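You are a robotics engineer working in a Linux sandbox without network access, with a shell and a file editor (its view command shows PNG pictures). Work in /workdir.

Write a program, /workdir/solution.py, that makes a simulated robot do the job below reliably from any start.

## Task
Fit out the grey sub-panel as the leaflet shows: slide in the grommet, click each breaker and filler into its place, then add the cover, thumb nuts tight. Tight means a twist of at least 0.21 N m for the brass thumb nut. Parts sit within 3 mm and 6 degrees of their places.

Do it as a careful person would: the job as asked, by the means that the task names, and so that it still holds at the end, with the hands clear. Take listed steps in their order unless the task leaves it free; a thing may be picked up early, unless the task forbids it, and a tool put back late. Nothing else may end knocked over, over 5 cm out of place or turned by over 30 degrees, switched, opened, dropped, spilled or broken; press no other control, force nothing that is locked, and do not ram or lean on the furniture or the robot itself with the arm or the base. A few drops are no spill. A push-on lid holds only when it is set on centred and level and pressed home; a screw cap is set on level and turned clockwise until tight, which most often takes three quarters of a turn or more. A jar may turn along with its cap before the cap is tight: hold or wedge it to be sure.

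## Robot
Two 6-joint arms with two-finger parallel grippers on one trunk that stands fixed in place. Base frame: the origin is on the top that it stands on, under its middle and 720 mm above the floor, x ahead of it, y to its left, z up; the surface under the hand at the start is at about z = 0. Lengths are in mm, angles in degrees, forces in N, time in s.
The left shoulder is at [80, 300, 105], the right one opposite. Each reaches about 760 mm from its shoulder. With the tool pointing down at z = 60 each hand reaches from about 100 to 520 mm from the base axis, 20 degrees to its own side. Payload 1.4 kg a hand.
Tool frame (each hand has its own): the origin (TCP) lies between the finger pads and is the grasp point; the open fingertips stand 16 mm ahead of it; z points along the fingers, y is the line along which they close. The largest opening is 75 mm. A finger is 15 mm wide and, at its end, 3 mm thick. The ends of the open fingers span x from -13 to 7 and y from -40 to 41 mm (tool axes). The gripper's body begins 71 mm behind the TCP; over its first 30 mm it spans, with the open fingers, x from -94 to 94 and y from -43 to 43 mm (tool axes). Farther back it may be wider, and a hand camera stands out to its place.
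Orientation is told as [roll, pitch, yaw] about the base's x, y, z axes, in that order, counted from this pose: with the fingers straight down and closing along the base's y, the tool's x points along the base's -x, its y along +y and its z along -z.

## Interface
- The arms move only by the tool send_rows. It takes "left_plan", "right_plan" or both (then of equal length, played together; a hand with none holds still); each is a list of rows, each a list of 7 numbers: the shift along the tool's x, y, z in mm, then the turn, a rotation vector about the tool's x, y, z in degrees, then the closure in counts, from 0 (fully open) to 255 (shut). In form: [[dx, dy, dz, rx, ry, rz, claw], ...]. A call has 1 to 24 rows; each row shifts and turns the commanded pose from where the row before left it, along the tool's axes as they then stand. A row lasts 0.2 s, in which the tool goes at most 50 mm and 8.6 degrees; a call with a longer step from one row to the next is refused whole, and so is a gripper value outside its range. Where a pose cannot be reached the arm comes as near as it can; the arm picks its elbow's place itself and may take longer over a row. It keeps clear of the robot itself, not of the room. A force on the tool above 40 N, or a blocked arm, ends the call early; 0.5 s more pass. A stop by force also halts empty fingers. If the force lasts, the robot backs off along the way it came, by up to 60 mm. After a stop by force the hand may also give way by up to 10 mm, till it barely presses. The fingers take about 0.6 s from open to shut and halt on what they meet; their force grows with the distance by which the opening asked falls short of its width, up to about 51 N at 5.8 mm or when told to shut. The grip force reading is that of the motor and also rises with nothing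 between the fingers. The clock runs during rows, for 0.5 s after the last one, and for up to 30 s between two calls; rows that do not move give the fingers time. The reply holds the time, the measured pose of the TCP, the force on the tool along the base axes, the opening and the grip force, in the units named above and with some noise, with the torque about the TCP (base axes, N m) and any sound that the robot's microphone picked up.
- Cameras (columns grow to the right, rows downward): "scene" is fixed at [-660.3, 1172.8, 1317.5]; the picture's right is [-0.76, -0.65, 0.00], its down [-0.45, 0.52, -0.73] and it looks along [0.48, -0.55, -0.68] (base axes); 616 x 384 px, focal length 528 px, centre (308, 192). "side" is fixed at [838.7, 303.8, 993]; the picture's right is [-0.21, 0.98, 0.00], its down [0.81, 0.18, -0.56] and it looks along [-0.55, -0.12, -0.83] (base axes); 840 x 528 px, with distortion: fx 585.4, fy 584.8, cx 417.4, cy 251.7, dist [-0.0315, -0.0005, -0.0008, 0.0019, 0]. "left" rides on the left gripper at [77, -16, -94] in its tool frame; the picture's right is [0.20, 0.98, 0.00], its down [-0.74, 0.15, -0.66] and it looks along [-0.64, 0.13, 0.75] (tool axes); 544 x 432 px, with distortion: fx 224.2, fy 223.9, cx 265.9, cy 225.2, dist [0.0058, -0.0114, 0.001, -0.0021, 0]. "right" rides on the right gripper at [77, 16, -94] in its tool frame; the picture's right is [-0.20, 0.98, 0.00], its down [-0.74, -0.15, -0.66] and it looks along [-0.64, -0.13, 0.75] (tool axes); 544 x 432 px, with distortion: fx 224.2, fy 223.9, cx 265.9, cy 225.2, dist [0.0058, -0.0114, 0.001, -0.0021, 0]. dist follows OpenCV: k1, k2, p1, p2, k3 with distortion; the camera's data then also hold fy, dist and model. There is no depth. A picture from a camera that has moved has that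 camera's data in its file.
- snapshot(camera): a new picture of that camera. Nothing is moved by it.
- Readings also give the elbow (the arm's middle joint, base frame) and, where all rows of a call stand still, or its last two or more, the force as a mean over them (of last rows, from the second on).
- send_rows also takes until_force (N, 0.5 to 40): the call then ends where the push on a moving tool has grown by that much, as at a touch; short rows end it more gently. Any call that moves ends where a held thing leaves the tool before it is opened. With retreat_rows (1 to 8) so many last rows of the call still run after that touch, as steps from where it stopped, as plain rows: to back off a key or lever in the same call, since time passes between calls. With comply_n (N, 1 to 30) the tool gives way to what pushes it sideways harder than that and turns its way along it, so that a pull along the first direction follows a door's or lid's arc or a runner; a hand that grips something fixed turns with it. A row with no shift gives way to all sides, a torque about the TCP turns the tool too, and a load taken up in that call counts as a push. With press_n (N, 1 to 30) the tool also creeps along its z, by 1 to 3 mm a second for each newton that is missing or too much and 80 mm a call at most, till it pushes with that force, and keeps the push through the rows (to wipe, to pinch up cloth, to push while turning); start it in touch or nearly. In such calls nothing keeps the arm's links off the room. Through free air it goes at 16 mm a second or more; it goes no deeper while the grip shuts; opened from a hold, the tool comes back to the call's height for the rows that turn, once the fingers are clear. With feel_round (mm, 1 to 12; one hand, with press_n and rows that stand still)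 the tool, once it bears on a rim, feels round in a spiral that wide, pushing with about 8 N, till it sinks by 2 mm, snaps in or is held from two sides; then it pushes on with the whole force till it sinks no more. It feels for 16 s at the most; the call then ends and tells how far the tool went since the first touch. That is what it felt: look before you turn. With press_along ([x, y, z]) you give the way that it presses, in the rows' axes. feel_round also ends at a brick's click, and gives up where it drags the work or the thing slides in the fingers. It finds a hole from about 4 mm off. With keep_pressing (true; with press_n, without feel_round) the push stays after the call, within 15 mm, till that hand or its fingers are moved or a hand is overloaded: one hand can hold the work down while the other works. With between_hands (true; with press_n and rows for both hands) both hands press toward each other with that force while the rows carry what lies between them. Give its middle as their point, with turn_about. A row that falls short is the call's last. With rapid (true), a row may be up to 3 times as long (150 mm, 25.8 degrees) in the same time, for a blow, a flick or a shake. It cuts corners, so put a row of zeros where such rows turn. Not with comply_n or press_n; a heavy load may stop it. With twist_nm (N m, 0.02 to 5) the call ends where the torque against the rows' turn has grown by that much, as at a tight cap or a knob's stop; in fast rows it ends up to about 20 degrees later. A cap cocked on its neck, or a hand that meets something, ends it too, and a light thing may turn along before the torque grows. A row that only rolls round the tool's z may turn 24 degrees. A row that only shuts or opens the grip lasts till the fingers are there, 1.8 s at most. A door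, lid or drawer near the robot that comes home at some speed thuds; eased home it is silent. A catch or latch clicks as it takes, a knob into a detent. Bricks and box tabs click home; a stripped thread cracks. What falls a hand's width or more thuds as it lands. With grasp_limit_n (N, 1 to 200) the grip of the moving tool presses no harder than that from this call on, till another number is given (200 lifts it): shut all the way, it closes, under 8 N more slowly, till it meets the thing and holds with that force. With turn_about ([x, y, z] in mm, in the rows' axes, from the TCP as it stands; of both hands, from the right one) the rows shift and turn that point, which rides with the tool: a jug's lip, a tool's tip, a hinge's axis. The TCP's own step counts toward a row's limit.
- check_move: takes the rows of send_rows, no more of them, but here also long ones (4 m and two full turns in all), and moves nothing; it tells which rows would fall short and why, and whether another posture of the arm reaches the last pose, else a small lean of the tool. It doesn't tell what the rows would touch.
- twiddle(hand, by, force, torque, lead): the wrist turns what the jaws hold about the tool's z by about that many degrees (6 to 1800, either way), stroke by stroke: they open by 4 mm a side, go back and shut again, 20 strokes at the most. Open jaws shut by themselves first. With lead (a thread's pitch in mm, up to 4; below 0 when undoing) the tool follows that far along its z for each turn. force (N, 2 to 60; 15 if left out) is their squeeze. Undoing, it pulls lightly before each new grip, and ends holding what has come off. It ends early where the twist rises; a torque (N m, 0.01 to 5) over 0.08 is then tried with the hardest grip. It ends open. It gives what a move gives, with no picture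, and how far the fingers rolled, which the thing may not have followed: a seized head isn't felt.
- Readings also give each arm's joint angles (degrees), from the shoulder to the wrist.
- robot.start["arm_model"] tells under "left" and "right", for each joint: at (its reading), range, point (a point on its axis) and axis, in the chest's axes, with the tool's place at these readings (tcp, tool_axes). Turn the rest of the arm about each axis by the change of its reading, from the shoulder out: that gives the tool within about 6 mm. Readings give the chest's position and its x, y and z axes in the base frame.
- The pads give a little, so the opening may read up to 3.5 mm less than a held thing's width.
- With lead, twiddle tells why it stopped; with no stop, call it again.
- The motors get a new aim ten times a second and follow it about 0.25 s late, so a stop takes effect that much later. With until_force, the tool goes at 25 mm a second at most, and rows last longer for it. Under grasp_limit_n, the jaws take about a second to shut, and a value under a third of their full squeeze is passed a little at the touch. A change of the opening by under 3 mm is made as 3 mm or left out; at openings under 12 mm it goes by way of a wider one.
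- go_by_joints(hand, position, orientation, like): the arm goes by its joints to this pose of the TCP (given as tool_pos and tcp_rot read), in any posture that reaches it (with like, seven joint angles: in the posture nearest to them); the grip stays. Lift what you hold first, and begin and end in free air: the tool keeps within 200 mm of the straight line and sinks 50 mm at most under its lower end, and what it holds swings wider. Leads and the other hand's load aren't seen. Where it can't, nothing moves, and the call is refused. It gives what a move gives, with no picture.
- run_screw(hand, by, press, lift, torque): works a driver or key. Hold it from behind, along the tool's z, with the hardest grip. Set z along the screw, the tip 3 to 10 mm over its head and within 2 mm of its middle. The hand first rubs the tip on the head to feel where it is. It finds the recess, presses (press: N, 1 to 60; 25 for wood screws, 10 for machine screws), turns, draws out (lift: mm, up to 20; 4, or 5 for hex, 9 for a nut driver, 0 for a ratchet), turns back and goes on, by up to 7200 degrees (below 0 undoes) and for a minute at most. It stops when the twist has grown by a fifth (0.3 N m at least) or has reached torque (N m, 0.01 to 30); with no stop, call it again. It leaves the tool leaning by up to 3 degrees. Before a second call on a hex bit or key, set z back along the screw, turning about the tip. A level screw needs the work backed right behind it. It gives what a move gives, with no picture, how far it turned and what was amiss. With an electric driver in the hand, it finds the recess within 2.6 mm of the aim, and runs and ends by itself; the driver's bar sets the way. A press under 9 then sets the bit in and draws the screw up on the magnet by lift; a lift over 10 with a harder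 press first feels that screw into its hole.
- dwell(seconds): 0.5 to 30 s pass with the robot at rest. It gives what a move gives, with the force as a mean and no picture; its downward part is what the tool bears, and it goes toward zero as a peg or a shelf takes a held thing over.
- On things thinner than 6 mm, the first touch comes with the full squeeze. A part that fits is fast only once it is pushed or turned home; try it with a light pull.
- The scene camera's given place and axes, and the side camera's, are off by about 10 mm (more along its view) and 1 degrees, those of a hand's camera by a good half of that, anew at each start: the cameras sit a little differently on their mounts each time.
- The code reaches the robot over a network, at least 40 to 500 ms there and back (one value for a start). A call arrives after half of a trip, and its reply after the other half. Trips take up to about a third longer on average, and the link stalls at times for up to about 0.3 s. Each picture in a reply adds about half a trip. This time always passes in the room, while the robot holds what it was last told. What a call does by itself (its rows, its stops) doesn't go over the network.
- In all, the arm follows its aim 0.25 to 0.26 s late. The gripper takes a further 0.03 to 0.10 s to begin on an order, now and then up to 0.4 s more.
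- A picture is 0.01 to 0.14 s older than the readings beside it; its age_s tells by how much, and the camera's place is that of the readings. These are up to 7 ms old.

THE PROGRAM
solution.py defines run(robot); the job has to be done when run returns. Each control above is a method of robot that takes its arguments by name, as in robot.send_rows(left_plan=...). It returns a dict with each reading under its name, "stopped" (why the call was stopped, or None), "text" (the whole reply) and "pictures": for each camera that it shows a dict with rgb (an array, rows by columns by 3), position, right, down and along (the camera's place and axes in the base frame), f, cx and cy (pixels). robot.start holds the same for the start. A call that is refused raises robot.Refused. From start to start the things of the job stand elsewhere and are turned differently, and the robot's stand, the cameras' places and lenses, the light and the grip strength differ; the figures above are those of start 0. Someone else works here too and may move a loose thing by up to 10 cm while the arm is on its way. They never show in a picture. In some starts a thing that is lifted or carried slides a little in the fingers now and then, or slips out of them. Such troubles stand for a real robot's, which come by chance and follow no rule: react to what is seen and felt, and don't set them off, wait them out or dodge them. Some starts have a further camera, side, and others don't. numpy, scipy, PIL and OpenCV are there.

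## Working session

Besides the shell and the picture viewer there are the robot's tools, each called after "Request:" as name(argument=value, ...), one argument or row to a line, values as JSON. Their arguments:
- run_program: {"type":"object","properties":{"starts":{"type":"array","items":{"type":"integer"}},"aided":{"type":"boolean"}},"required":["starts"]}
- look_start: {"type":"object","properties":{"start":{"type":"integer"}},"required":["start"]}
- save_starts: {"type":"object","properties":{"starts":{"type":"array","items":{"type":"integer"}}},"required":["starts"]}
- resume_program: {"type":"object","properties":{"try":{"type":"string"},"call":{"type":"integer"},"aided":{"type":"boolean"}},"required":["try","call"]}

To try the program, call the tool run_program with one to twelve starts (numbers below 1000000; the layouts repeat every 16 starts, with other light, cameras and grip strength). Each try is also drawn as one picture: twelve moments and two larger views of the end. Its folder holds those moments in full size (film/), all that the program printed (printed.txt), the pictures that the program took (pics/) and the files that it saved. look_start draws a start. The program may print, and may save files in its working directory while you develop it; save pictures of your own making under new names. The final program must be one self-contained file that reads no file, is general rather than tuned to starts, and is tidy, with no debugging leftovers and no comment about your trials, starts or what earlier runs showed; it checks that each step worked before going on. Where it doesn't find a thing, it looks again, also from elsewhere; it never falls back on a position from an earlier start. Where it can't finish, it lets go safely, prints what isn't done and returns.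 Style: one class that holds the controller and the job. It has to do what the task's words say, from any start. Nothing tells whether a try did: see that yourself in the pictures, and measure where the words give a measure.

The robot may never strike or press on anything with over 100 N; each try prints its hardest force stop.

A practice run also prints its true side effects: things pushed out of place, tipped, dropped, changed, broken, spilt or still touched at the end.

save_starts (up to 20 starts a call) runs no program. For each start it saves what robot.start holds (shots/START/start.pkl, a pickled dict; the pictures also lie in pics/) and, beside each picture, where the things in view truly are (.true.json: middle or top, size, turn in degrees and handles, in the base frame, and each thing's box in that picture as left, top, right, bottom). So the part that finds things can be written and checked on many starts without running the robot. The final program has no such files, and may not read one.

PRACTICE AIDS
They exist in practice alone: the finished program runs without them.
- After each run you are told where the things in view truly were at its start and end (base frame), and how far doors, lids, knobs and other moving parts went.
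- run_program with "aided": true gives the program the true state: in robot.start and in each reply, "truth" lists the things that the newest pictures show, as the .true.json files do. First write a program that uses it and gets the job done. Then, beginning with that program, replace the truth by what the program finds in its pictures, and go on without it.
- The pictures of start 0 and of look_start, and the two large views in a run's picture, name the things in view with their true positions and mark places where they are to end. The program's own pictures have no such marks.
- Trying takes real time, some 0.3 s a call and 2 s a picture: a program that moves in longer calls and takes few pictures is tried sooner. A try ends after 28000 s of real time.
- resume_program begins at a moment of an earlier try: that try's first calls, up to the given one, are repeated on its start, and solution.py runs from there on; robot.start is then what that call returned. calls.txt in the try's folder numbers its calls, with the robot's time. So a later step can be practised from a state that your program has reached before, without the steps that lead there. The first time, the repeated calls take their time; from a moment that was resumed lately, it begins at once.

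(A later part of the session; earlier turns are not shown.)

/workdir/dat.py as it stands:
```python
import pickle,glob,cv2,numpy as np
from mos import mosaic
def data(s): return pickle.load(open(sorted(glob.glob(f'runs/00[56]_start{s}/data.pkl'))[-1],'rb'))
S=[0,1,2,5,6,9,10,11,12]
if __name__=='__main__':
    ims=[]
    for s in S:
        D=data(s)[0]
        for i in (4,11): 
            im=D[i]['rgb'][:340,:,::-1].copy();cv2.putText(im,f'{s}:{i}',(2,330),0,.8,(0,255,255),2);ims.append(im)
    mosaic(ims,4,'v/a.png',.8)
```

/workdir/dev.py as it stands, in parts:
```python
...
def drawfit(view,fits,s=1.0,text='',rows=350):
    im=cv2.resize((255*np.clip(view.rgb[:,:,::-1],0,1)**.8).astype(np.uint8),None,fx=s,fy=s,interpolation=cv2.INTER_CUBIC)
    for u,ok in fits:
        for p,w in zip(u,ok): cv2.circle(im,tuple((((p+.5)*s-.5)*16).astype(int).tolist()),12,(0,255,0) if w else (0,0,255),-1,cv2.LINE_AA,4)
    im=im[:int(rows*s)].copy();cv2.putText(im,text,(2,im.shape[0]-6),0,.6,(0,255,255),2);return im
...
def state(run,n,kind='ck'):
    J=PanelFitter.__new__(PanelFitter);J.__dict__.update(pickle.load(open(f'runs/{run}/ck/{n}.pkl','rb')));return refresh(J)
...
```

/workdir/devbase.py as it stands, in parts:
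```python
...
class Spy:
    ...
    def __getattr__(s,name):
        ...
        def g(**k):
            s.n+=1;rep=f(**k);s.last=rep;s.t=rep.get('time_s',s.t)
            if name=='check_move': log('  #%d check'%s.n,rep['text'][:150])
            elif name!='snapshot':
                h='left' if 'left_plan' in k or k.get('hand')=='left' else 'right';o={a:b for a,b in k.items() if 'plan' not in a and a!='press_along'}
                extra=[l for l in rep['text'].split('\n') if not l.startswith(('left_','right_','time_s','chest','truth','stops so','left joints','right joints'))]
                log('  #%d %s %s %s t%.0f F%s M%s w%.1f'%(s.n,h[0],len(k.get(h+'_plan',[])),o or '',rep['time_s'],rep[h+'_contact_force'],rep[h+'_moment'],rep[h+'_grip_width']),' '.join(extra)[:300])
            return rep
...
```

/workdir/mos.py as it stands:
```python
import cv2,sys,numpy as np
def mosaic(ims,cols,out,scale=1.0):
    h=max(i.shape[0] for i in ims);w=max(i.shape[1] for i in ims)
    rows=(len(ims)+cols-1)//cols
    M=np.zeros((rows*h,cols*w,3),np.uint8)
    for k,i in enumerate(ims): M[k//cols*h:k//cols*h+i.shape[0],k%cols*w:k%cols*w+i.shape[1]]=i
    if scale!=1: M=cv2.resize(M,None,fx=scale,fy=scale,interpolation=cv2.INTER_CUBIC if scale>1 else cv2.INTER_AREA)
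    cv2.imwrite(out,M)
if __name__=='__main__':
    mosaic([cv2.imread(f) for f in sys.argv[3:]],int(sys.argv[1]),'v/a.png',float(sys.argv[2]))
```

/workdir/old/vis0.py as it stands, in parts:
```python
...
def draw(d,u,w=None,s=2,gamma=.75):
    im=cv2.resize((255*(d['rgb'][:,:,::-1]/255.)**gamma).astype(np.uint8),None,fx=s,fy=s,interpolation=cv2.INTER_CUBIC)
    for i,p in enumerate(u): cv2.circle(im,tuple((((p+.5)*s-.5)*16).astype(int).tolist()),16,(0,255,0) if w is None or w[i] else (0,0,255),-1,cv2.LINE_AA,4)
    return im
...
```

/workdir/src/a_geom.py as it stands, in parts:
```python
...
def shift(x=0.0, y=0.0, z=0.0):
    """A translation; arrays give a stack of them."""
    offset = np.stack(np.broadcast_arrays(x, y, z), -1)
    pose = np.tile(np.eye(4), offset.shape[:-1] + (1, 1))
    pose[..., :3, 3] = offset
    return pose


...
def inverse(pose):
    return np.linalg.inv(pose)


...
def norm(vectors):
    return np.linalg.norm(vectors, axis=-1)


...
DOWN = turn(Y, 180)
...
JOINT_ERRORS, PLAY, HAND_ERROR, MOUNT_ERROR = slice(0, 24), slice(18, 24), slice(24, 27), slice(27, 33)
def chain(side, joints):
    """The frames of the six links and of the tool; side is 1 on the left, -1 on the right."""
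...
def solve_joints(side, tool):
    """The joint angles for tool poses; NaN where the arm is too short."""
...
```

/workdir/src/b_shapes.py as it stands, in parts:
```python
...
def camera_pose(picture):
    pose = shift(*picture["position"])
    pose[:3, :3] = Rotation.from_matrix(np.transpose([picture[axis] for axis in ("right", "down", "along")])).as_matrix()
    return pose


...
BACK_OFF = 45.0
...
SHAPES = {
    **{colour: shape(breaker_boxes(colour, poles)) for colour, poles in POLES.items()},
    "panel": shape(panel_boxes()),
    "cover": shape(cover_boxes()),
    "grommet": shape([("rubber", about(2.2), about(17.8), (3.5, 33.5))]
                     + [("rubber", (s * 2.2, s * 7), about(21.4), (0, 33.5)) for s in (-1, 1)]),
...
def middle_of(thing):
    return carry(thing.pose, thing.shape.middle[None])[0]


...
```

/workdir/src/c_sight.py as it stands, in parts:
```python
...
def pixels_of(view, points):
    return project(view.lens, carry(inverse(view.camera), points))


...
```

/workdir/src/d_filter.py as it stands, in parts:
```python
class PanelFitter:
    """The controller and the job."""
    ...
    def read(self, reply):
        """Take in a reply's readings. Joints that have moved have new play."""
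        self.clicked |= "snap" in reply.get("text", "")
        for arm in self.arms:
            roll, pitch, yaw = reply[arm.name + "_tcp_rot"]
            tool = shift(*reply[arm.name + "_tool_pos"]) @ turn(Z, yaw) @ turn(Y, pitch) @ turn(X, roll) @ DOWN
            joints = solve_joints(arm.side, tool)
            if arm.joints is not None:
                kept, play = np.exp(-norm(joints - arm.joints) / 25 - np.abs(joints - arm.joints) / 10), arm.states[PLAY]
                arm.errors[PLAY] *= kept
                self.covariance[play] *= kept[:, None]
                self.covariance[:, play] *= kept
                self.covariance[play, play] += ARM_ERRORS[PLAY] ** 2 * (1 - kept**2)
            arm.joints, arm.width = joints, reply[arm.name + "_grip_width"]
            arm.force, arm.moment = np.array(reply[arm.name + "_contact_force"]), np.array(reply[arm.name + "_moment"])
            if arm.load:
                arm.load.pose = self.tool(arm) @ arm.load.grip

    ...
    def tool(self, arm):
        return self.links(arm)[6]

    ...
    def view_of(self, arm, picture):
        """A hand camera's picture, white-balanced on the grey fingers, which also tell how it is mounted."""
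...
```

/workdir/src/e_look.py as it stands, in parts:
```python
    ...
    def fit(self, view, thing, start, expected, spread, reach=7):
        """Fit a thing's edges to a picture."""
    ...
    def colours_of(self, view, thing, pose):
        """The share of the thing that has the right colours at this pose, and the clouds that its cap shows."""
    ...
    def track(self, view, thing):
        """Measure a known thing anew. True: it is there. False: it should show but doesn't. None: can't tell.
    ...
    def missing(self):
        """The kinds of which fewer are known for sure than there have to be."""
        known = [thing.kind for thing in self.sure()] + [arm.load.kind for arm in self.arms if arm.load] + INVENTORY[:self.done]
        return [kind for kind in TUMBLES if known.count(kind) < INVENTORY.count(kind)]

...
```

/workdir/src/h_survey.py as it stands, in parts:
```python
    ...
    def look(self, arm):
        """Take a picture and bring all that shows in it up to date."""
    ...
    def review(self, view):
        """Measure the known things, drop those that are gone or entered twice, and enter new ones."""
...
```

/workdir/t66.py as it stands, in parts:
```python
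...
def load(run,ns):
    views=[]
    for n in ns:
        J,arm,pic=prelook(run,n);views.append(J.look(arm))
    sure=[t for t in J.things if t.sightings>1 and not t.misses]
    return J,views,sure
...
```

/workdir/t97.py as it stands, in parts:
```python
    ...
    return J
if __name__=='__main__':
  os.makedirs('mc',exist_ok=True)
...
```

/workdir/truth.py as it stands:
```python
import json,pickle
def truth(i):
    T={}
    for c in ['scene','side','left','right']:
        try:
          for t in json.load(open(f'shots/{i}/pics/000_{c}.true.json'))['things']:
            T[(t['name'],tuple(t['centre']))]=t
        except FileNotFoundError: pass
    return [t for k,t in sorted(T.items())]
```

```bash
cd /workdir && cat dev.py | head -40; ls -t t1*.py e8*.py | head -4; cat t110.py; sed -n '/^def chart/,/^def seen_edges/p;/^def gains/,/^def wrong_way_up/p' src/c_sight.py; sed -n '1,75p' src/b_shapes.py | grep -n -A32 "^CLOUD\|^MATERIAL" | head -60
```

```text
import glob,pickle,time,sys
from dat import *
exec(''.join(open(f).read() for f in sorted(glob.glob('src/[a-y]_*.py'))))
np.set_printoptions(precision=2,suppress=True,linewidth=200)
def fake(D):
    st=dict(D[0]['read']);st['pictures']={'left':D[0],'right':D[1]};return Record(start=st)
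def drawfit(view,fits,s=1.0,text='',rows=350):
    im=cv2.resize((255*np.clip(view.rgb[:,:,::-1],0,1)**.8).astype(np.uint8),None,fx=s,fy=s,interpolation=cv2.INTER_CUBIC)
    for u,ok in fits:
        for p,w in zip(u,ok): cv2.circle(im,tuple((((p+.5)*s-.5)*16).astype(int).tolist()),12,(0,255,0) if w else (0,0,255),-1,cv2.LINE_AA,4)
    im=im[:int(rows*s)].copy();cv2.putText(im,text,(2,im.shape[0]-6),0,.6,(0,255,255),2);return im
def dots(view,fit): return edge_pixels(view,fit.edges,fit.pose)[1],fit.agrees
from truth import truth
KIND={'blue':'blue','yellow':'yellow','red':'red','green':'green','white':'white','black':'grommet','grey':'cover','brass':'nut','leaflet':'leaflet'}
def true_things(s):
    out=[]
    for t in truth(s%16):
        k=KIND.get(t['name'].split()[0])
        if not k: continue
        x,y,z=t['centre'];a=t['yaw']
        if k in POLES and t['tilt']>45: T=shift(x,y,POLES[k]*PITCH/2-.4)@turn(Z,a+180*(k=='white'))@turn(Y,90)@turn(Z,90)@shift(z=-SHAPES[k].middle[2])
        elif k=='leaflet': T=shift(x,y)@turn(Z,a+90)@shift(-96.5)
        else: T=shift(x,y)@turn(Z,a+90*(k in('cover','grommet')))
        out.append((k,T))
    return out
def calibrate(s,verbose=False):
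    D=data(s)[0];J=PanelFitter(fake(D));out=[];ab=J.absorb
    def absorb(view,thing,fit,floor):
        if thing and thing.kind=='panel':
            w=twist_between(thing.pose,fit.pose);out.append('%s%.1f/%.1f'%(view.arm.name[0],norm(w[:3]),norm(w[3:])))
        ab(view,thing,fit,floor)
    J.absorb=absorb
    for i,d in enumerate(D):
        J.read(d['read']);arm=J.arms[d['hand']=='left'];v=J.view_of(arm,d)
        ok=arm.panel_looks>=2 and J.track(v,J.panel) or J.seek_panel(v)
        arm.panel_looks+=ok
    J.absorb=ab
    if verbose: print(s,' '.join(out));print('  ',J.panel.pose[:2,3],J.arms[0].errors[:6],J.arms[1].errors[:6],np.sqrt(np.diag(J.covariance))[:6])
    return J,D
import zlib
e84.py
t110.py
t109.py
e83.py
from dev import *
for run in ('039_start207','038_start191','039_start199','038_start184'):
    m=re.findall(r'CK (\d+) advance 12 nut',open(f'runs/{run}/log.txt').read())
    J=state(run,m[0]);p=PLACES[-1];print(run,J.goals(p)[0][:3,3].round())
    for a in J.arms:
        tools = J.goals(p)[0] @ turn(Z, np.arange(0, 360, 15)) @ GRASPS["nut"][0].tool
        q=J.joints_for(a,shift(z=9)@tools);o=np.argsort(-q[:,5]);q=q[o];q=q[np.abs(q[:,5])<115]
        print(a.name,a.errors[:6].round(1),J.slack(a,q).round(1),q[len(q)//2].round())
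def chart(view, pixels, things):
    """For those of the pixels that are clear of the hand: how like each material they are, and what the things put there."""
    pixels = pixels[sample(view.clear, pixels) > 0.99]
    colour = sample(view.colour, pixels + 0.5)
    features = np.c_[np.log((colour[:, 0] + 0.03) / (view.brightness + 0.03)), colour[:, 1:] / (colour[:, :1] + 0.05)]
    odds = (1 + (((features[:, None] - CLOUD_ROWS[:, :3]) / CLOUD_ROWS[:, 3:]) ** 2).sum(-1) / 8) ** -5.5 / CLOUD_ROWS[:, 3:].prod(1)
    clouds = odds / odds.sum(1, keepdims=True)
    likeness = clouds @ CLOUD_MATERIALS
    rays = rays_of(view, pixels)
    depth, material, level = cast(view.camera[:3, 3], rays, gather(things))
    return Record(pixels=pixels, rays=rays, colour=colour, clouds=clouds, likeness=likeness, depth=depth, material=material,
                  level=level, explained=likeness[np.arange(len(rays)), material])


def pixels_over(view, points, count):
    """About so many pixels, evenly over the patch of the picture that the points span."""
    outline = pixels_of(view, points).clip(0, view.clear.shape[::-1])
    return np.transpose(grid(*np.linspace(outline.min(0), outline.max(0), int(count**0.5)).T))


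def local_tints(view, things):
    """The colour of each material, on tops and on sides, in the part of the picture that shows the first thing."""
    patch = chart(view, pixels_over(view, carry(things[0].pose, things[0].shape.corners), 600), things)
    weights = np.eye(len(MATERIALS))[patch.material, :, None] * (patch.explained * [patch.level, 1 - patch.level]).T[:, None]
    return (np.einsum("nmk,nc->mkc", weights, patch.colour) + 4 * TINTS) / (weights.sum(0)[..., None] + 4)


def seen_edges(view, thing, pose, others):
def gains(view, patch, form, poses):
    """By how many pixels a charted patch is better explained with a shape at each of the poses, and how many it takes up."""
    count = len(patch.rays)
    eyes = np.repeat(inverse(poses)[:, :3] @ view.camera[:, 3], count, 0)
    depth, material, _ = cast(eyes, (patch.rays @ poses[:, :3, :3]).reshape(-1, 3), form)
    shows = (depth.reshape(-1, count) < patch.depth) & (patch.material != NUMBER["other"])
    return (shows * (patch.likeness[np.arange(count), material.reshape(-1, count)] - patch.explained)).sum(1), shows.sum(1)


def best_rest(view, patch, form, rest, spot, random):
    """The pose, resting thus near a spot, at which a shape best explains a charted patch; and its gain, if marked."""
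    scale = np.array([0.3 * form.radius, 0.3 * form.radius, 60])
    swing = 180 if form is not SHAPES["leaflet"] else 5
    trials = np.c_[spot + random.normal(size=(160, 2)) * scale[:2], random.uniform(-swing, swing, 160)]
    for shrink in (0.4, 0.22, 0.12, 0.06):
        poses = shift(*trials[:, :2].T) @ turn(Z, trials[:, 2]) @ rest
        scores, sizes = gains(view, patch, form, poses)
        best = np.argsort(-scores)[:int(20 * shrink) + 1]
        trials = np.r_[trials[best], random.choice(trials[best], 70) + random.normal(size=(70, 3)) * shrink * scale * (1, 1, swing / 180)]
    return poses[best[0]], scores[best[0]] * (scores[best[0]] > 0.42 * sizes[best[0]])


def wrong_way_up(view, pose):
41:CLOUDS = {
42-    "wood": [(0.2, 0.17, 0.01, 0.11, 0.05, 0.014), (0.05, 0.28, 0.01, 0.14, 0.06, 0.014), (-0.15, 0.35, 0.01, 0.18, 0.06, 0.015),
43-             (-0.5, 0.32, 0.01, 0.3, 0.055, 0.017)],
44-    "dark": [(-0.42, -0.03, -0.01, 0.3, 0.05, 0.014), (-0.15, 0.03, 0.005, 0.2, 0.05, 0.015), (-1.45, 0.13, -0.01, 0.35, 0.11, 0.02)],
45-    "sheen": [(0.22, 0.03, 0.005, 0.14, 0.035, 0.012)],
46-    "shade": [(-0.25, 0.06, 0.003, 0.22, 0.03, 0.01)],
47-    "light": [(0.46, -0.06, 0, 0.17, 0.06, 0.014)],
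48-    "glare": [(0.55, 0.07, 0.015, 0.15, 0.04, 0.014)],
49-    "yellow": [(0.42, 0.2, 0.04, 0.15, 0.07, 0.018), (0.25, 0.43, 0.1, 0.24, 0.1, 0.03), (-0.3, 0.85, 0.19, 0.5, 0.13, 0.06)],
50-    "red": [(0.08, 0.4, -0.2, 0.25, 0.13, 0.05), (-0.5, 1.0, -0.46, 0.45, 0.25, 0.13)],
51-    "green": [(0.1, -0.15, 0.28, 0.25, 0.07, 0.1), (-0.6, -0.2, 0.58, 0.5, 0.16, 0.18)],
52-    "blue": [(0.2, -0.48, -0.06, 0.23, 0.13, 0.02), (-0.5, -0.75, -0.09, 0.45, 0.22, 0.03)],
53-}
54-
55-# The things are made of boxes. Each material has its clouds and its usual colour on a top and on a side.
56:MATERIALS = {
57-    "wood": ("wood", (0.52, 0.40, 0.28)),
58-    "steel": ("light glare sheen shade dark", (0.56, 0.57, 0.58), (0.38, 0.41, 0.43)),
59-    "floor": ("light glare sheen shade dark", (0.36, 0.39, 0.41)),
60-    "base": ("dark shade sheen", (0.20, 0.20, 0.21), (0.08, 0.08, 0.08)),
61-    "copper": ("wood dark shade glare yellow red", (0.90, 0.60, 0.42), (0.22, 0.12, 0.08)),
62-    "stud": ("light glare sheen shade dark", (0.75, 0.75, 0.75), (0.50, 0.52, 0.53)),
63-    "body": ("dark shade sheen", (0.17, 0.17, 0.18)),
64-    "blue": ("blue", (0.20, 0.36, 0.70)),
65-    "yellow": ("yellow glare", (0.77, 0.57, 0.14)),
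66-    "red": ("red", (0.68, 0.13, 0.12)),
67-    "green": ("green", (0.18, 0.48, 0.23)),
68-    "white": ("light glare sheen shade", (0.74, 0.73, 0.70)),
69-    "plate": ("light glare sheen shade", (0.60, 0.61, 0.62)),
70-    "paper": ("light glare sheen shade dark yellow red green blue", (0.74, 0.73, 0.70)),
71-    "rubber": ("dark shade sheen", (0.12, 0.12, 0.13)),
72-    "brass": ("yellow glare light", (0.62, 0.43, 0.10)),
73-    "other": (" ".join(CLOUDS), (0, 0, 0)),
74-}
75-NUMBER = {name: number for number, name in enumerate(MATERIALS)}
```

```bash
cd /workdir && sed -n '41,80p' dev.py; cat > t111.py <<'EOF'
from dev import *
import json,os
def replay(run,cal,ck,last=999,verbose=True,draw=None):
    J=state(cal,ck);J.things=[J.panel];J.losses=[];ims=[]
    for f in sorted(glob.glob(f'runs/{run}/pics/*.png')):
        n,name=os.path.basename(f)[:-4].split('_');n=int(n)
        if name not in('left','right') or n<4 or n>last: continue
        d=json.load(open(f[:-3]+'json'));d['rgb']=cv2.imread(f)[:,:,::-1].copy()
        arm=J.arms[name=='left'];arm.joints=solve_joints(arm.side,camera_pose(d)@inverse(arm.given_mount));arm.width=75;arm.errors[PLAY]=0
        o=J.arms[name!='left'];o.joints=np.array([100.*o.side,-20,20,0,0,0])
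        v=J.view_of(arm,d);J.track(v,J.panel);J.review(v)
        if verbose: print(n,name,[(t.kind,t.number,middle_of(t).round().tolist(),t.sightings,t.misses) for t in J.things if t.kind=='grommet'],J.missing())
        if draw: draw(J,v,n)
    return J
if __name__=='__main__': replay('046_start2077','047_start2077',61,90)
EOF
python3 t111.py
```

```text
def looks(run): return sorted(int(f.split('/')[-1][:-4]) for f in glob.glob(f'runs/{run}/lk/*.pkl'))
def state(run,n,kind='ck'):
    J=PanelFitter.__new__(PanelFitter);J.__dict__.update(pickle.load(open(f'runs/{run}/ck/{n}.pkl','rb')));return refresh(J)
def refresh(J):
    if not hasattr(J,"robot"): J.robot=Record()
    J.robot.check_move=lambda **k:{"text":""}
    for t in J.things+[a.load for a in J.arms if a.load]: t.__dict__.setdefault('stray',False)
    J.losses=[(k,shift(*p) if p.ndim==1 else p) for k,p in J.__dict__.get('losses',[])]
    for t in J.things+[a.load for a in J.arms if a.load]:
        if len(t.votes)!=len(CLOUD_ROWS): t.votes=1.*(CLOUD_NAMES==t.kind)+(t.kind=='white')*(CLOUD_NAMES=='light')
    for a in J.arms: a.spheres=arm_spheres(a.side)
    return J
def prelook(run,n):
    pre,name,pic,tr=pickle.loads(zlib.decompress(open(f'runs/{run}/lk/{n}.pkl','rb').read()));J=PanelFitter.__new__(PanelFitter);J.__dict__.update(pickle.loads(pre))
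    J.robot=Record(snapshot=lambda camera:{'pictures':{name:pic}});J.truth=tr;return refresh(J),J.arms[name=='left'],pic
def crop(v,c,text='',z=3,h=100,fits=()):
    im=drawfit(v,fits,z,rows=432);im=cv2.copyMakeBorder(im,h,h,h,h,0);c=(np.array(c)*z).astype(int).clip(0,(544*z,432*z))+h;im=im[c[1]-h:c[1]+h,c[0]-h:c[0]+h].copy()
    for i,t in enumerate(text.split('\n')): cv2.putText(im,t,(2,12+13*i),0,.42,(0,255,255))
    return im
4 right [] ['green', 'red', 'blue', 'yellow', 'white', 'grommet', 'nut', 'cover', 'leaflet']
10 right [] ['green', 'red', 'blue', 'yellow', 'white', 'grommet', 'nut', 'cover', 'leaflet']
14 right [] ['red', 'blue', 'yellow', 'white', 'grommet', 'nut', 'cover', 'leaflet']
18 right [] ['red', 'blue', 'yellow', 'white', 'grommet', 'nut', 'cover', 'leaflet']
21 right [] ['red', 'blue', 'yellow', 'white', 'grommet', 'nut', 'cover', 'leaflet']
24 right [] ['red', 'blue', 'yellow', 'white', 'grommet', 'nut', 'cover', 'leaflet']
27 right [] ['red', 'blue', 'yellow', 'white', 'grommet', 'nut', 'leaflet']
34 left [] ['red', 'blue', 'yellow', 'white', 'grommet', 'nut']
38 left [] ['red', 'blue', 'yellow', 'white', 'grommet', 'nut']
41 left [] ['red', 'blue', 'yellow', 'white', 'grommet', 'nut']
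44 left [] ['red', 'blue', 'yellow', 'white', 'grommet', 'nut']
47 left [] ['red', 'blue', 'yellow', 'white', 'grommet', 'nut']
53 left [] ['red', 'blue', 'yellow', 'white', 'grommet', 'nut']
59 left [] ['blue', 'yellow', 'white', 'grommet', 'nut']
61 left [] ['blue', 'yellow', 'white', 'grommet', 'nut']
64 left [] ['yellow', 'white', 'grommet', 'nut']
68 left [('grommet', 78, [305.0, 696.0, 17.0], 1, 0)] ['yellow', 'white', 'grommet']
70 left [('grommet', 78, [305.0, 696.0, 17.0], 1, 0)] ['yellow', 'white', 'grommet']
73 left [('grommet', 78, [305.0, 695.0, 17.0], 1, 0)] ['yellow', 'white', 'grommet']
78 right [('grommet', 78, [305.0, 695.0, 17.0], 1, 0)] ['yellow', 'grommet']
81 right [('grommet', 78, [305.0, 695.0, 17.0], 1, 0)] ['yellow', 'grommet']
83 right [('grommet', 78, [305.0, 695.0, 17.0], 1, 0)] ['yellow', 'grommet']
86 right [('grommet', 78, [305.0, 695.0, 17.0], 1, 0)] ['grommet']
88 right [('grommet', 78, [305.0, 695.0, 17.0], 1, 0)] ['grommet']
```

```bash
cd /workdir && cat > t112.py <<'EOF'
from dev import *
import json,os
from multiprocessing import Pool
def replay(seed,run='046_start2077',cal='047_start2077',ck=61,last=88):
    J=state(cal,ck);J.things=[J.panel];J.losses=[];J.random=np.random.default_rng(seed);out=[]
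    cs=J.count_sighting
    def count(view,thing,fit,cap):
        cs(view,thing,fit,cap)
        if thing.kind=='grommet': out.append('%d:%s s%d sh%.2f sup%.2f hold%.1f col%.2f n%d'%(view.n,middle_of(thing).round()[:2],thing.sightings,fit.share,fit.support,fit.hold,J.colours_of(view,thing,fit.pose)[0],len(fit.edges)))
    J.count_sighting=count
    for f in sorted(glob.glob(f'runs/{run}/pics/*.png')):
        n,name=os.path.basename(f)[:-4].split('_');n=int(n)
        if name not in('left','right') or n<4 or n>last: continue
        d=json.load(open(f[:-3]+'json'));d['rgb']=cv2.imread(f)[:,:,::-1].copy()
        arm=J.arms[name=='left'];arm.joints=solve_joints(arm.side,camera_pose(d)@inverse(arm.given_mount));arm.width=75;arm.errors[PLAY]=0
        o=J.arms[name!='left'];o.joints=np.array([100.*o.side,-20,20,0,0,0])
        v=J.view_of(arm,d);v.n=n;J.track(v,J.panel);J.review(v)
    return out
if __name__=='__main__':
    for s,o in enumerate(Pool(os.cpu_count()).map(replay,range(16))): print(s,o)
EOF
nproc; time OMP_NUM_THREADS=1 python3 t112.py
```

```text
2
0 ['68:[305. 696.] s1 sh0.84 sup0.50 hold18.0 col0.96 n121']
1 ['68:[305. 696.] s1 sh0.84 sup0.49 hold18.0 col0.96 n121']
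2 ['68:[305. 696.] s1 sh0.84 sup0.49 hold18.0 col0.96 n121']
3 ['68:[305. 696.] s1 sh0.84 sup0.49 hold18.0 col0.96 n121']
4 ['68:[305. 696.] s1 sh0.86 sup0.52 hold18.3 col0.96 n121']
5 ['68:[305. 696.] s1 sh0.84 sup0.49 hold18.0 col0.96 n121']
6 ['68:[305. 696.] s1 sh0.84 sup0.49 hold18.0 col0.96 n121']
7 ['68:[305. 696.] s1 sh0.86 sup0.52 hold18.3 col0.96 n121']
8 ['68:[305. 696.] s1 sh0.85 sup0.51 hold18.1 col0.96 n121']
9 ['68:[305. 696.] s1 sh0.84 sup0.49 hold18.0 col0.96 n121']
10 ['68:[305. 696.] s1 sh0.84 sup0.50 hold18.0 col0.96 n121']
11 ['68:[305. 696.] s1 sh0.84 sup0.49 hold18.0 col0.96 n121']
12 ['68:[305. 696.] s1 sh0.86 sup0.51 hold18.0 col0.96 n120']
13 ['68:[305. 696.] s1 sh0.84 sup0.49 hold18.0 col0.96 n121']
14 ['68:[305. 696.] s1 sh0.84 sup0.50 hold18.0 col0.96 n121']
15 ['68:[305. 696.] s1 sh0.84 sup0.49 hold18.0 col0.96 n121']
real	1m28.547s
user	2m49.636s
sys	0m1.657s
```

```bash
cd /workdir && cat > t113.py <<'EOF'
from dev import *
import json,os
from multiprocessing import Pool
def reading(J,name,d):
    out={}
    for a in J.arms:
        q=solve_joints(a.side,camera_pose(d)@inverse(a.given_mount)) if a.name==name else np.array([100.*a.side,-20,20,0,0,0])
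        T=chain(a.side,q)[6];out.update({a.name+'_tool_pos':T[:3,3],a.name+'_tcp_rot':Rotation.from_matrix((T@inverse(DOWN))[:3,:3]).as_euler('xyz',degrees=True),a.name+'_grip_width':75,a.name+'_contact_force':[0,0,0],a.name+'_moment':[0,0,0]})
    return out
def pic(f):
    d=json.load(open(f[:-3]+'json'));d['rgb']=cv2.imread(f)[:,:,::-1].copy();return d
def replay(seed,run='046_start2077',cal='047_start2077',ck=61,last=88,hook=None):
    K=state(cal,ck);st=reading(K,'left',pic(f'runs/{run}/pics/000_left.png'));st.update({k:v for k,v in reading(K,'right',pic(f'runs/{run}/pics/000_right.png')).items() if 'right' in k})
    st['pictures']={n:pic(f'runs/{run}/pics/000_{n}.png') for n in('left','right')}
    J=PanelFitter(Record(start=st,Refused=KeyError));J.random=np.random.default_rng(seed);out=[]
    cs=J.count_sighting
    def count(view,thing,fit,cap):
        cs(view,thing,fit,cap)
        if thing.kind=='grommet':
            out.append('%d:%s s%d sh%.2f sup%.2f hold%.1f col%.2f n%d'%(J.n,middle_of(thing).round()[:2],thing.sightings,fit.share,fit.support,fit.hold,J.colours_of(view,thing,fit.pose)[0],len(fit.edges)))
            if hook: hook(J,view,thing,fit)
    J.count_sighting=count
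    for f in sorted(glob.glob(f'runs/{run}/pics/*.png')):
        n,name=os.path.basename(f)[:-4].split('_');J.n=n=int(n)
        if name not in('left','right') or n<1 or n>last: continue
        d=pic(f);J.read(reading(J,name,d));J.robot.snapshot=lambda camera:{'pictures':{name:d}}
        J.look(J.arms[name=='left'])
    return out
if __name__=='__main__':
    for s,o in enumerate(Pool(os.cpu_count()).map(replay,range(10))): print(s,o)
EOF
time OMP_NUM_THREADS=1 python3 t113.py; python3 mos.py 3 1.2 runs/046_start2077/pics/{041,047,059,061,064}_left.png runs/046_start2077/pics/113_right.png
```

```text
0 ['68:[306. 696.] s1 sh0.85 sup0.51 hold18.3 col0.96 n121']
1 ['68:[306. 696.] s1 sh0.84 sup0.49 hold18.1 col0.96 n121']
2 ['68:[305. 696.] s1 sh0.85 sup0.51 hold18.3 col0.96 n121']
3 ['64:[ 231. -337.] s1 sh0.46 sup0.40 hold2.8 col0.83 n87', '68:[306. 696.] s1 sh0.85 sup0.51 hold18.3 col0.96 n121']
4 ['68:[306. 696.] s1 sh0.84 sup0.49 hold18.1 col0.96 n121']
5 ['64:[ 232. -337.] s1 sh0.46 sup0.33 hold2.0 col0.84 n81', '68:[306. 696.] s1 sh0.86 sup0.52 hold18.4 col0.96 n121']
6 ['68:[306. 696.] s1 sh0.85 sup0.51 hold18.3 col0.96 n121']
7 ['68:[306. 696.] s1 sh0.84 sup0.49 hold18.1 col0.96 n121']
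8 ['68:[306. 696.] s1 sh0.85 sup0.51 hold18.2 col0.96 n121']
9 ['64:[ 233. -337.] s1 sh0.46 sup0.33 hold2.0 col0.83 n81', '68:[305. 696.] s1 sh0.87 sup0.53 hold18.5 col0.96 n121']
real	1m31.926s
user	2m27.034s
sys	0m2.799s
```

View /workdir/v/a.png

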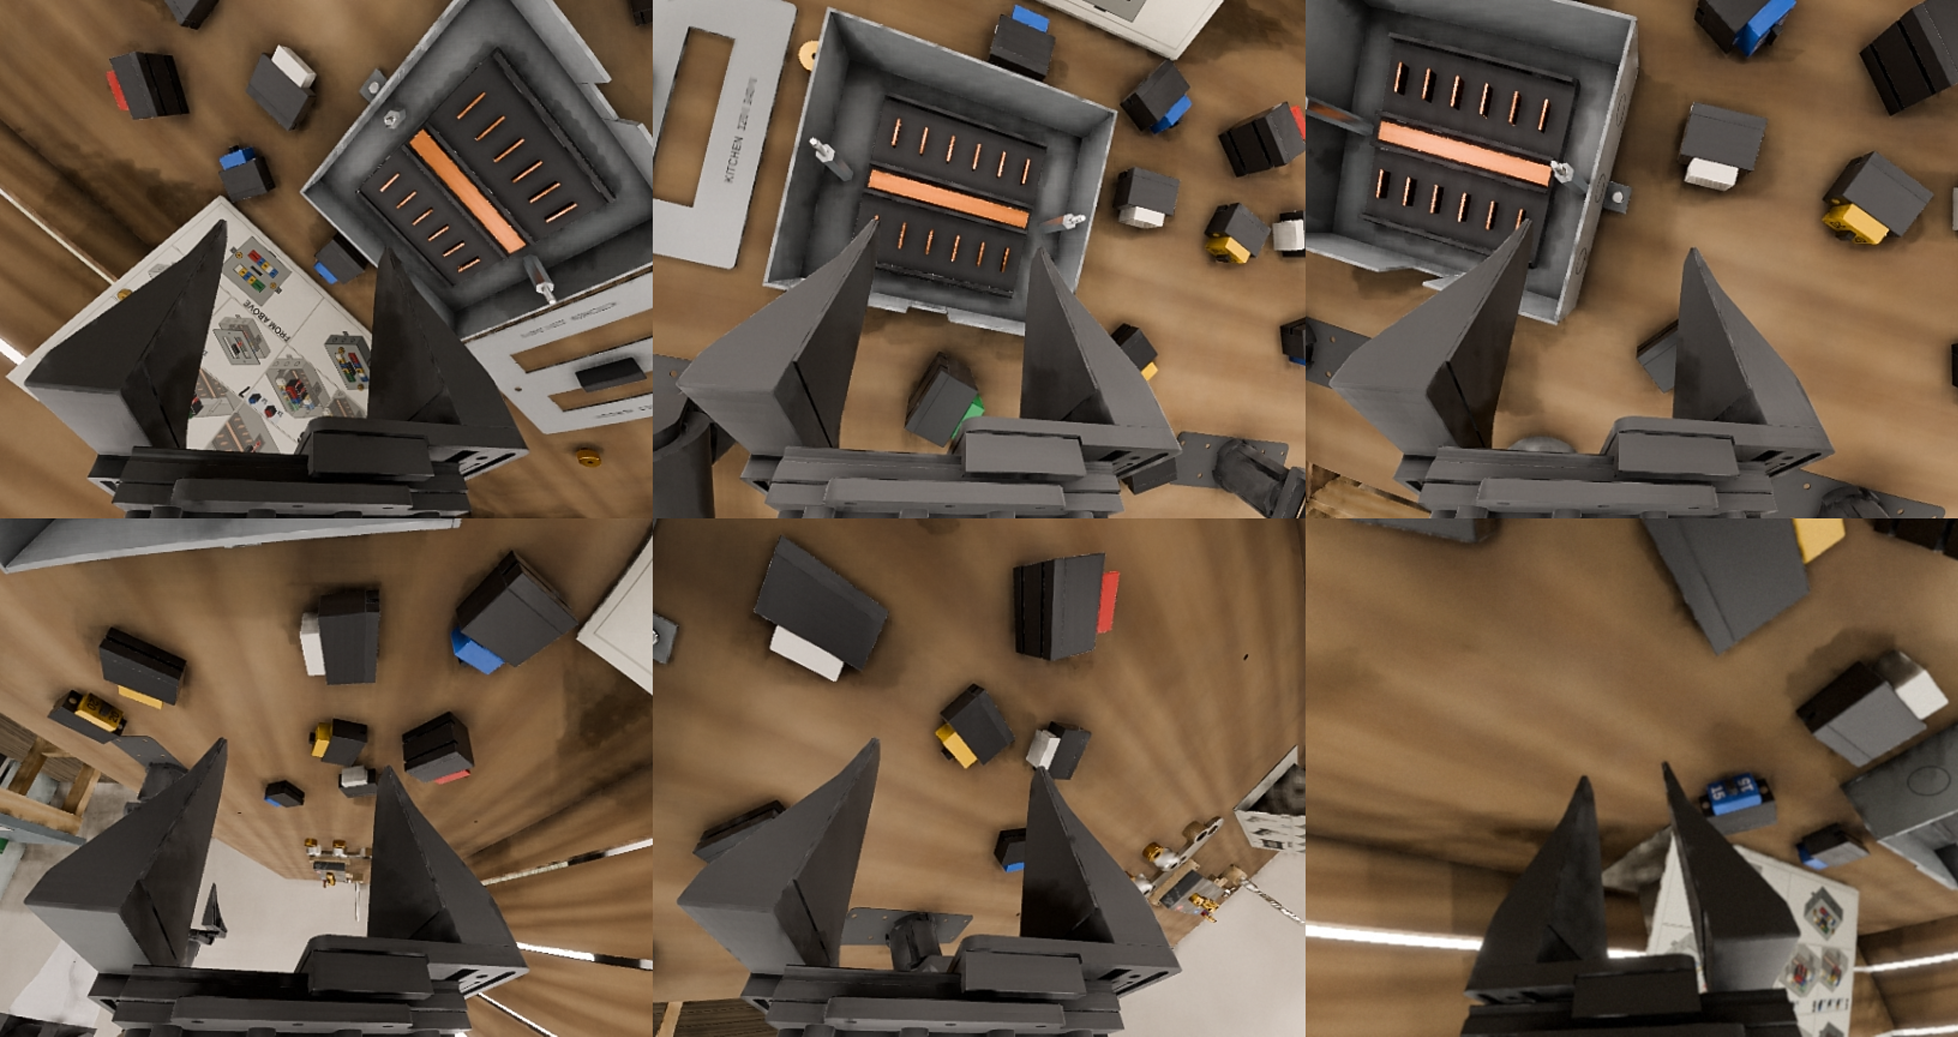

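```bash
cd /workdir && grep -n "^BACK_OFF\|^SIGHT\|^LIFT" src/*.py; sed -n '/^def grasps/,/^GRASPS/p;/^GRASPS/,/^$/p' src/b_shapes.py | grep -n -i "grommet"; cat > t114.py <<'EOF'
from t113 import *
run='046_start2077'
K=state('047_start2077',61)
def view(n,name):
    d=pic(f'runs/{run}/pics/{n:03d}_{name}.png');K.read(reading(K,name,d));a=K.arms[name=='left'];a.errors[PLAY]=0;return K.view_of(a,d)
v=view(113,'right');T=K.tool(v.arm);aim=(T@shift(z=BACK_OFF))[:3,3];print('aim',aim)
ims=[]
for n,name in((41,'left'),(47,'left'),(59,'left'),(61,'left'),(64,'left'),(81,'right'),(83,'right'),(86,'right'),(88,'right')):
    v=view(n,name);u=pixels_of(v,np.array([[*aim[:2],17]]))[0];print(n,u.round(),norm(aim-v.camera[:3,3]).round())
    im=drawfit(v,[],1.2,str(n));cv2.circle(im,tuple((u*1.2).clip(-99,999).astype(int).tolist()),14,(0,0,255),1);ims.append(im)
from mos import mosaic
mosaic(ims,3,'v/a.png')
EOF
python3 t114.py
```

```text
src/b_shapes.py:116:SIGHT = 350.0
src/b_shapes.py:117:BACK_OFF = 45.0
src/b_shapes.py:118:LIFT = 35.0
20:    "grommet": grasps(shift(z=21), 14, (90, 270), (0, 10, 20, 32, 44), 10)
aim [ 432.37 -186.87   33.96]
41 [135.  64.] 406.0
47 [497. 130.] 468.0
59 [503.  67.] 320.0
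61 [350. 188.] 320.0
64 [320.  92.] 240.0
81 [340. 413.] 434.0
83 [346.   3.] 202.0
86 [200. 516.] 462.0
88 [246. 159.] 149.0
```

View /workdir/v/a.png

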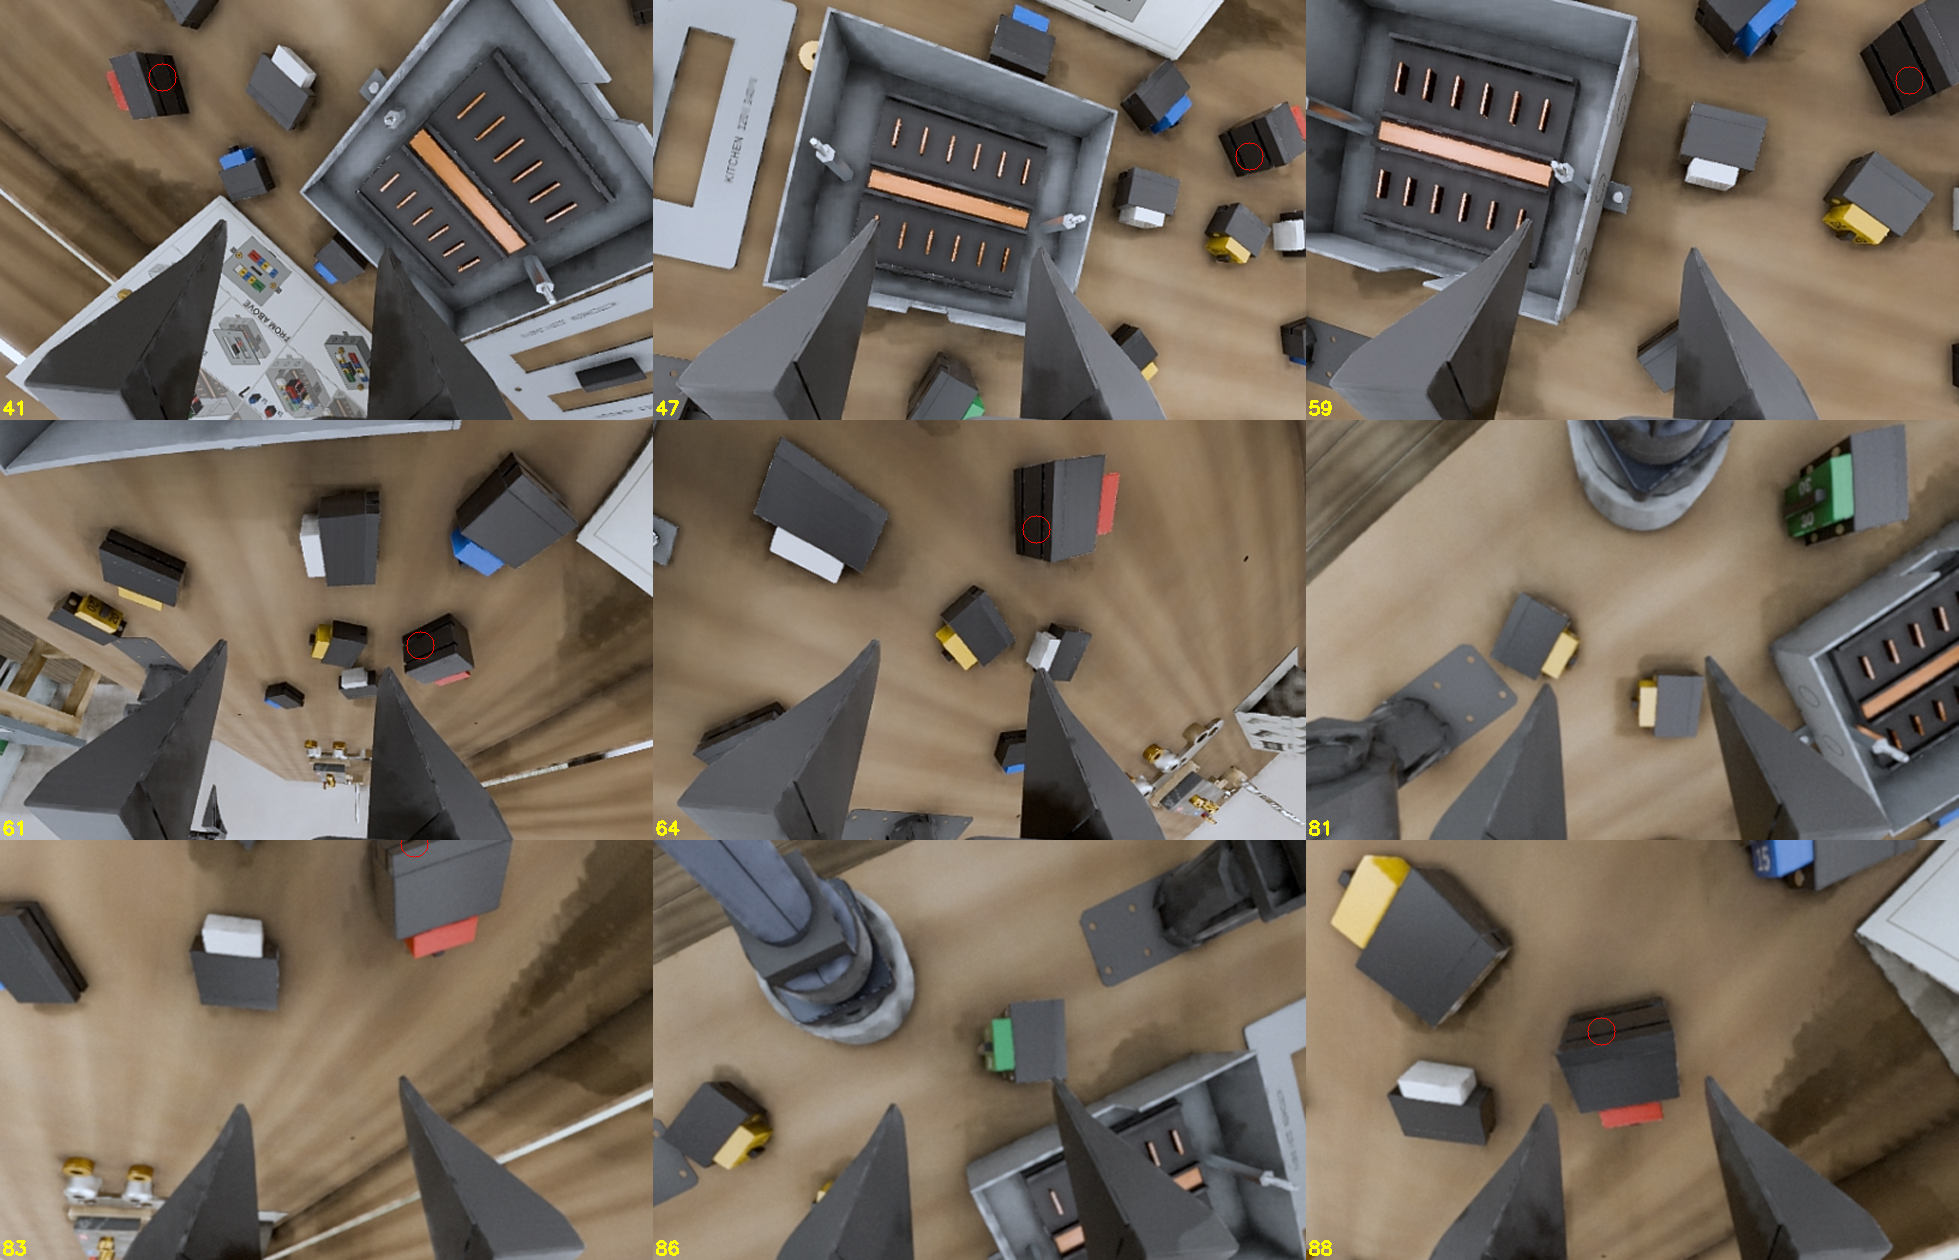

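```bash
cd /workdir && sed -n '/def let_go/,$p' src/i_handle.py; grep -n "losses\|self.doubt(" src/*.py; sed -n '/^def room_around/,/^def cheapest/p' src/b_shapes.py; sed -n '/^def shape/,/^def placed/p' src/b_shapes.py; python3 - <<'EOF'
from dev import *
for k,s in SHAPES.items(): print(k,round(s.radius,1),s.middle)
EOF
```

```text
    def let_go(self, arm, opening):
        """Open the fingers and draw them back."""
        self.relax(arm)
        arm.load = None
        self.set_fingers(arm, opening)
        self.glide(arm, self.tool(arm) @ shift(z=-BACK_OFF))

    def set_down(self, move):
        """Leave the load on the table, and find it there again."""
        arm, kind = move.arm, move.arm.load.kind
        self.bring(arm, move.pose, LIFT)
        self.check_room(arm, shift(z=3) @ move.pose)
        if self.glide(arm, shift(z=8) @ self.tool_for(arm, move.pose), until_force=15)["stopped"]:
            self.look(arm)
            raise RuntimeError(f"the {kind} has met something on its way down")
        self.settle(arm, shift(z=4) @ self.tool_for(arm, move.pose), 2, 2)
        self.press(arm, 3, 4)
        x, y, _, _, _, yaw = twist_between(move.pose, arm.load.pose)
        thing = self.add(arm, kind, settled(arm.load.shape, nudge(move.pose, (x, y, 0, 0, 0, yaw))), (3, 3, 3))
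        thing.sightings, thing.votes = 2, arm.load.votes
        self.let_go(arm, move.hold.opening)
        if not is_flat(thing.pose):
            self.doubt(thing)
        self.look(arm)

    def shove(self, move):
        """Push a thing along the table with the shut fingertips."""
        arm, thing, before = move.arm, move.thing, move.thing.pose[:3, 3]
        backed, start, _, end, _ = move.stations
        thing.failures = []
        self.engage(arm)
        self.travel(arm, self.joints_for(arm, backed), 0)
        self.look(arm)
        if thing.misses:
            raise RuntimeError(f"the {thing.kind} is not where it was")
        correction = shift(*thing.pose[:3, 3] - before)
        self.glide(arm, correction @ backed @ shift(z=8))
        if not self.glide(arm, correction @ start @ shift(z=-3), until_force=15)["stopped"]:
            self.settle(arm, correction @ start, 2, 2)
            self.glide(arm, correction @ end, until_force=15)
            thing.pose = shift(*(self.tool(arm) - end)[:2, 3]) @ move.pose
        self.covariance[thing.states, thing.states] += np.square((10, 10, 15))
        self.doubt(thing)
        self.glide(arm, self.tool(arm) @ shift(z=-BACK_OFF))
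src/d_filter.py:16:        self.losses = []
src/d_filter.py:93:        self.losses = [(kind, pose) for kind, pose in self.losses if kind != thing.kind or norm((pose - thing.pose)[:3, 3]) > 60]
src/d_filter.py:94:        self.losses.append((thing.kind, thing.pose))
src/f_move.py:14:        if self.losses:
src/h_survey.py:23:                    self.doubt(thing)
src/h_survey.py:168:        for kind, last in self.losses[::-1]:
src/h_survey.py:173:        self.losses = [(kind, last) for kind, last in self.losses if kind in self.missing()]
src/i_handle.py:8:            self.doubt(thing)
src/i_handle.py:42:            self.doubt(thing)
src/i_handle.py:49:            self.doubt(thing)
src/i_handle.py:101:            self.doubt(thing)
src/i_handle.py:121:        self.doubt(thing)
src/j_job.py:117:                self.doubt(nut)
src/j_job.py:152:        self.doubt(thing)
def room_around(points, radii, things):
    """How far each of the spheres is from the nearest of the things, up to 40 mm."""
    room, radii = np.full(points.shape[:-1], 40.0), np.broadcast_to(radii, points.shape[:-1])
    low, high = points - (radii + 40)[..., None], points + (radii + 40)[..., None]
    for thing in things:
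        corners = carry(thing.pose, thing.shape.corners)
        near = np.ones(room.shape, bool)
        for axis in (Z, Y, X):
            near &= (low[..., axis] < corners[:, axis].max()) & (high[..., axis] > corners[:, axis].min())
        if near.any():
            distances = gaps(points[near], thing.pose @ thing.shape.frames, thing.shape.half) - radii[near]
            room[near] = np.minimum(room[near], distances)
    return room


def cheapest_chain(costs, is_goal, step_cost=6):
def shape(boxes):
    """Boxes (material, x range, y range, z range[, pose]) as arrays, with points along their edges."""
    boxes = [(*box, np.eye(4))[:5] for box in boxes]
    spans = np.array([box[1:4] for box in boxes], float)
    frames = np.array([box[4] for box in boxes]) @ shift(*spans.mean(-1).T)
    half = np.ptp(spans, axis=-1) / 2
    corners = carry(frames, half[:, None] * list(itertools.product((-1, 1), repeat=3))).reshape(-1, 3)
    middle = (corners.min(0) + corners.max(0)) / 2
    radius = norm(corners - middle).max()
    edges = [np.zeros((0, 6))]
    for box, frame, size in zip(boxes, frames, half):
        for axis in np.flatnonzero(size > 1.9) if box[0] != "other" else ():
            count = max(1, int(2 * size[axis] / np.clip(radius / 25, 2.5, 8)))
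            spots = np.roll(np.transpose(grid((2 * np.arange(count) + 1) / count - 1, (-1, 1), (-1, 1))), axis, 1)
            edges.append(np.c_[carry(frame, spots * size), np.tile(frame[:3, axis], (len(spots), 1))])
    edges = np.vstack(edges)
    spans = zip(corners.min(0), corners.max(0))
    lattice = np.transpose(grid(*(np.linspace(low, high, min(int((high - low) / 22) + 2, 12)) for low, high in spans)))
    return Record(boxes=boxes, frames=frames, half=half, material=np.array([NUMBER[box[0]] for box in boxes]), edges=edges,
                  corners=corners, middle=middle, radius=radius, footprint=lattice,
                  landmarks=corners[:8][np.argsort(corners[:8, Z])[:4]],
                  hull=np.r_[corners[::len(corners) // 50 + 1], edges[::len(edges) // 60 + 1, :3]])


def placed(pose, boxes):
green 49.0 [ 0.   0.  30.5]
red 49.0 [ 0.   0.  30.5]
blue 43.8 [ 0.   0.  30.5]
yellow 43.8 [ 0.   0.  30.5]
white 41.5 [ 0.  0. 27.]
panel 169.6 [ 0.   0.  38.3]
cover 165.7 [ 0.  0. 13.]
grommet 28.1 [ 0.    0.   16.75]
nut 16.4 [0. 0. 9.]
leaflet 258.4 [ 76.55   0.   132.59]
```

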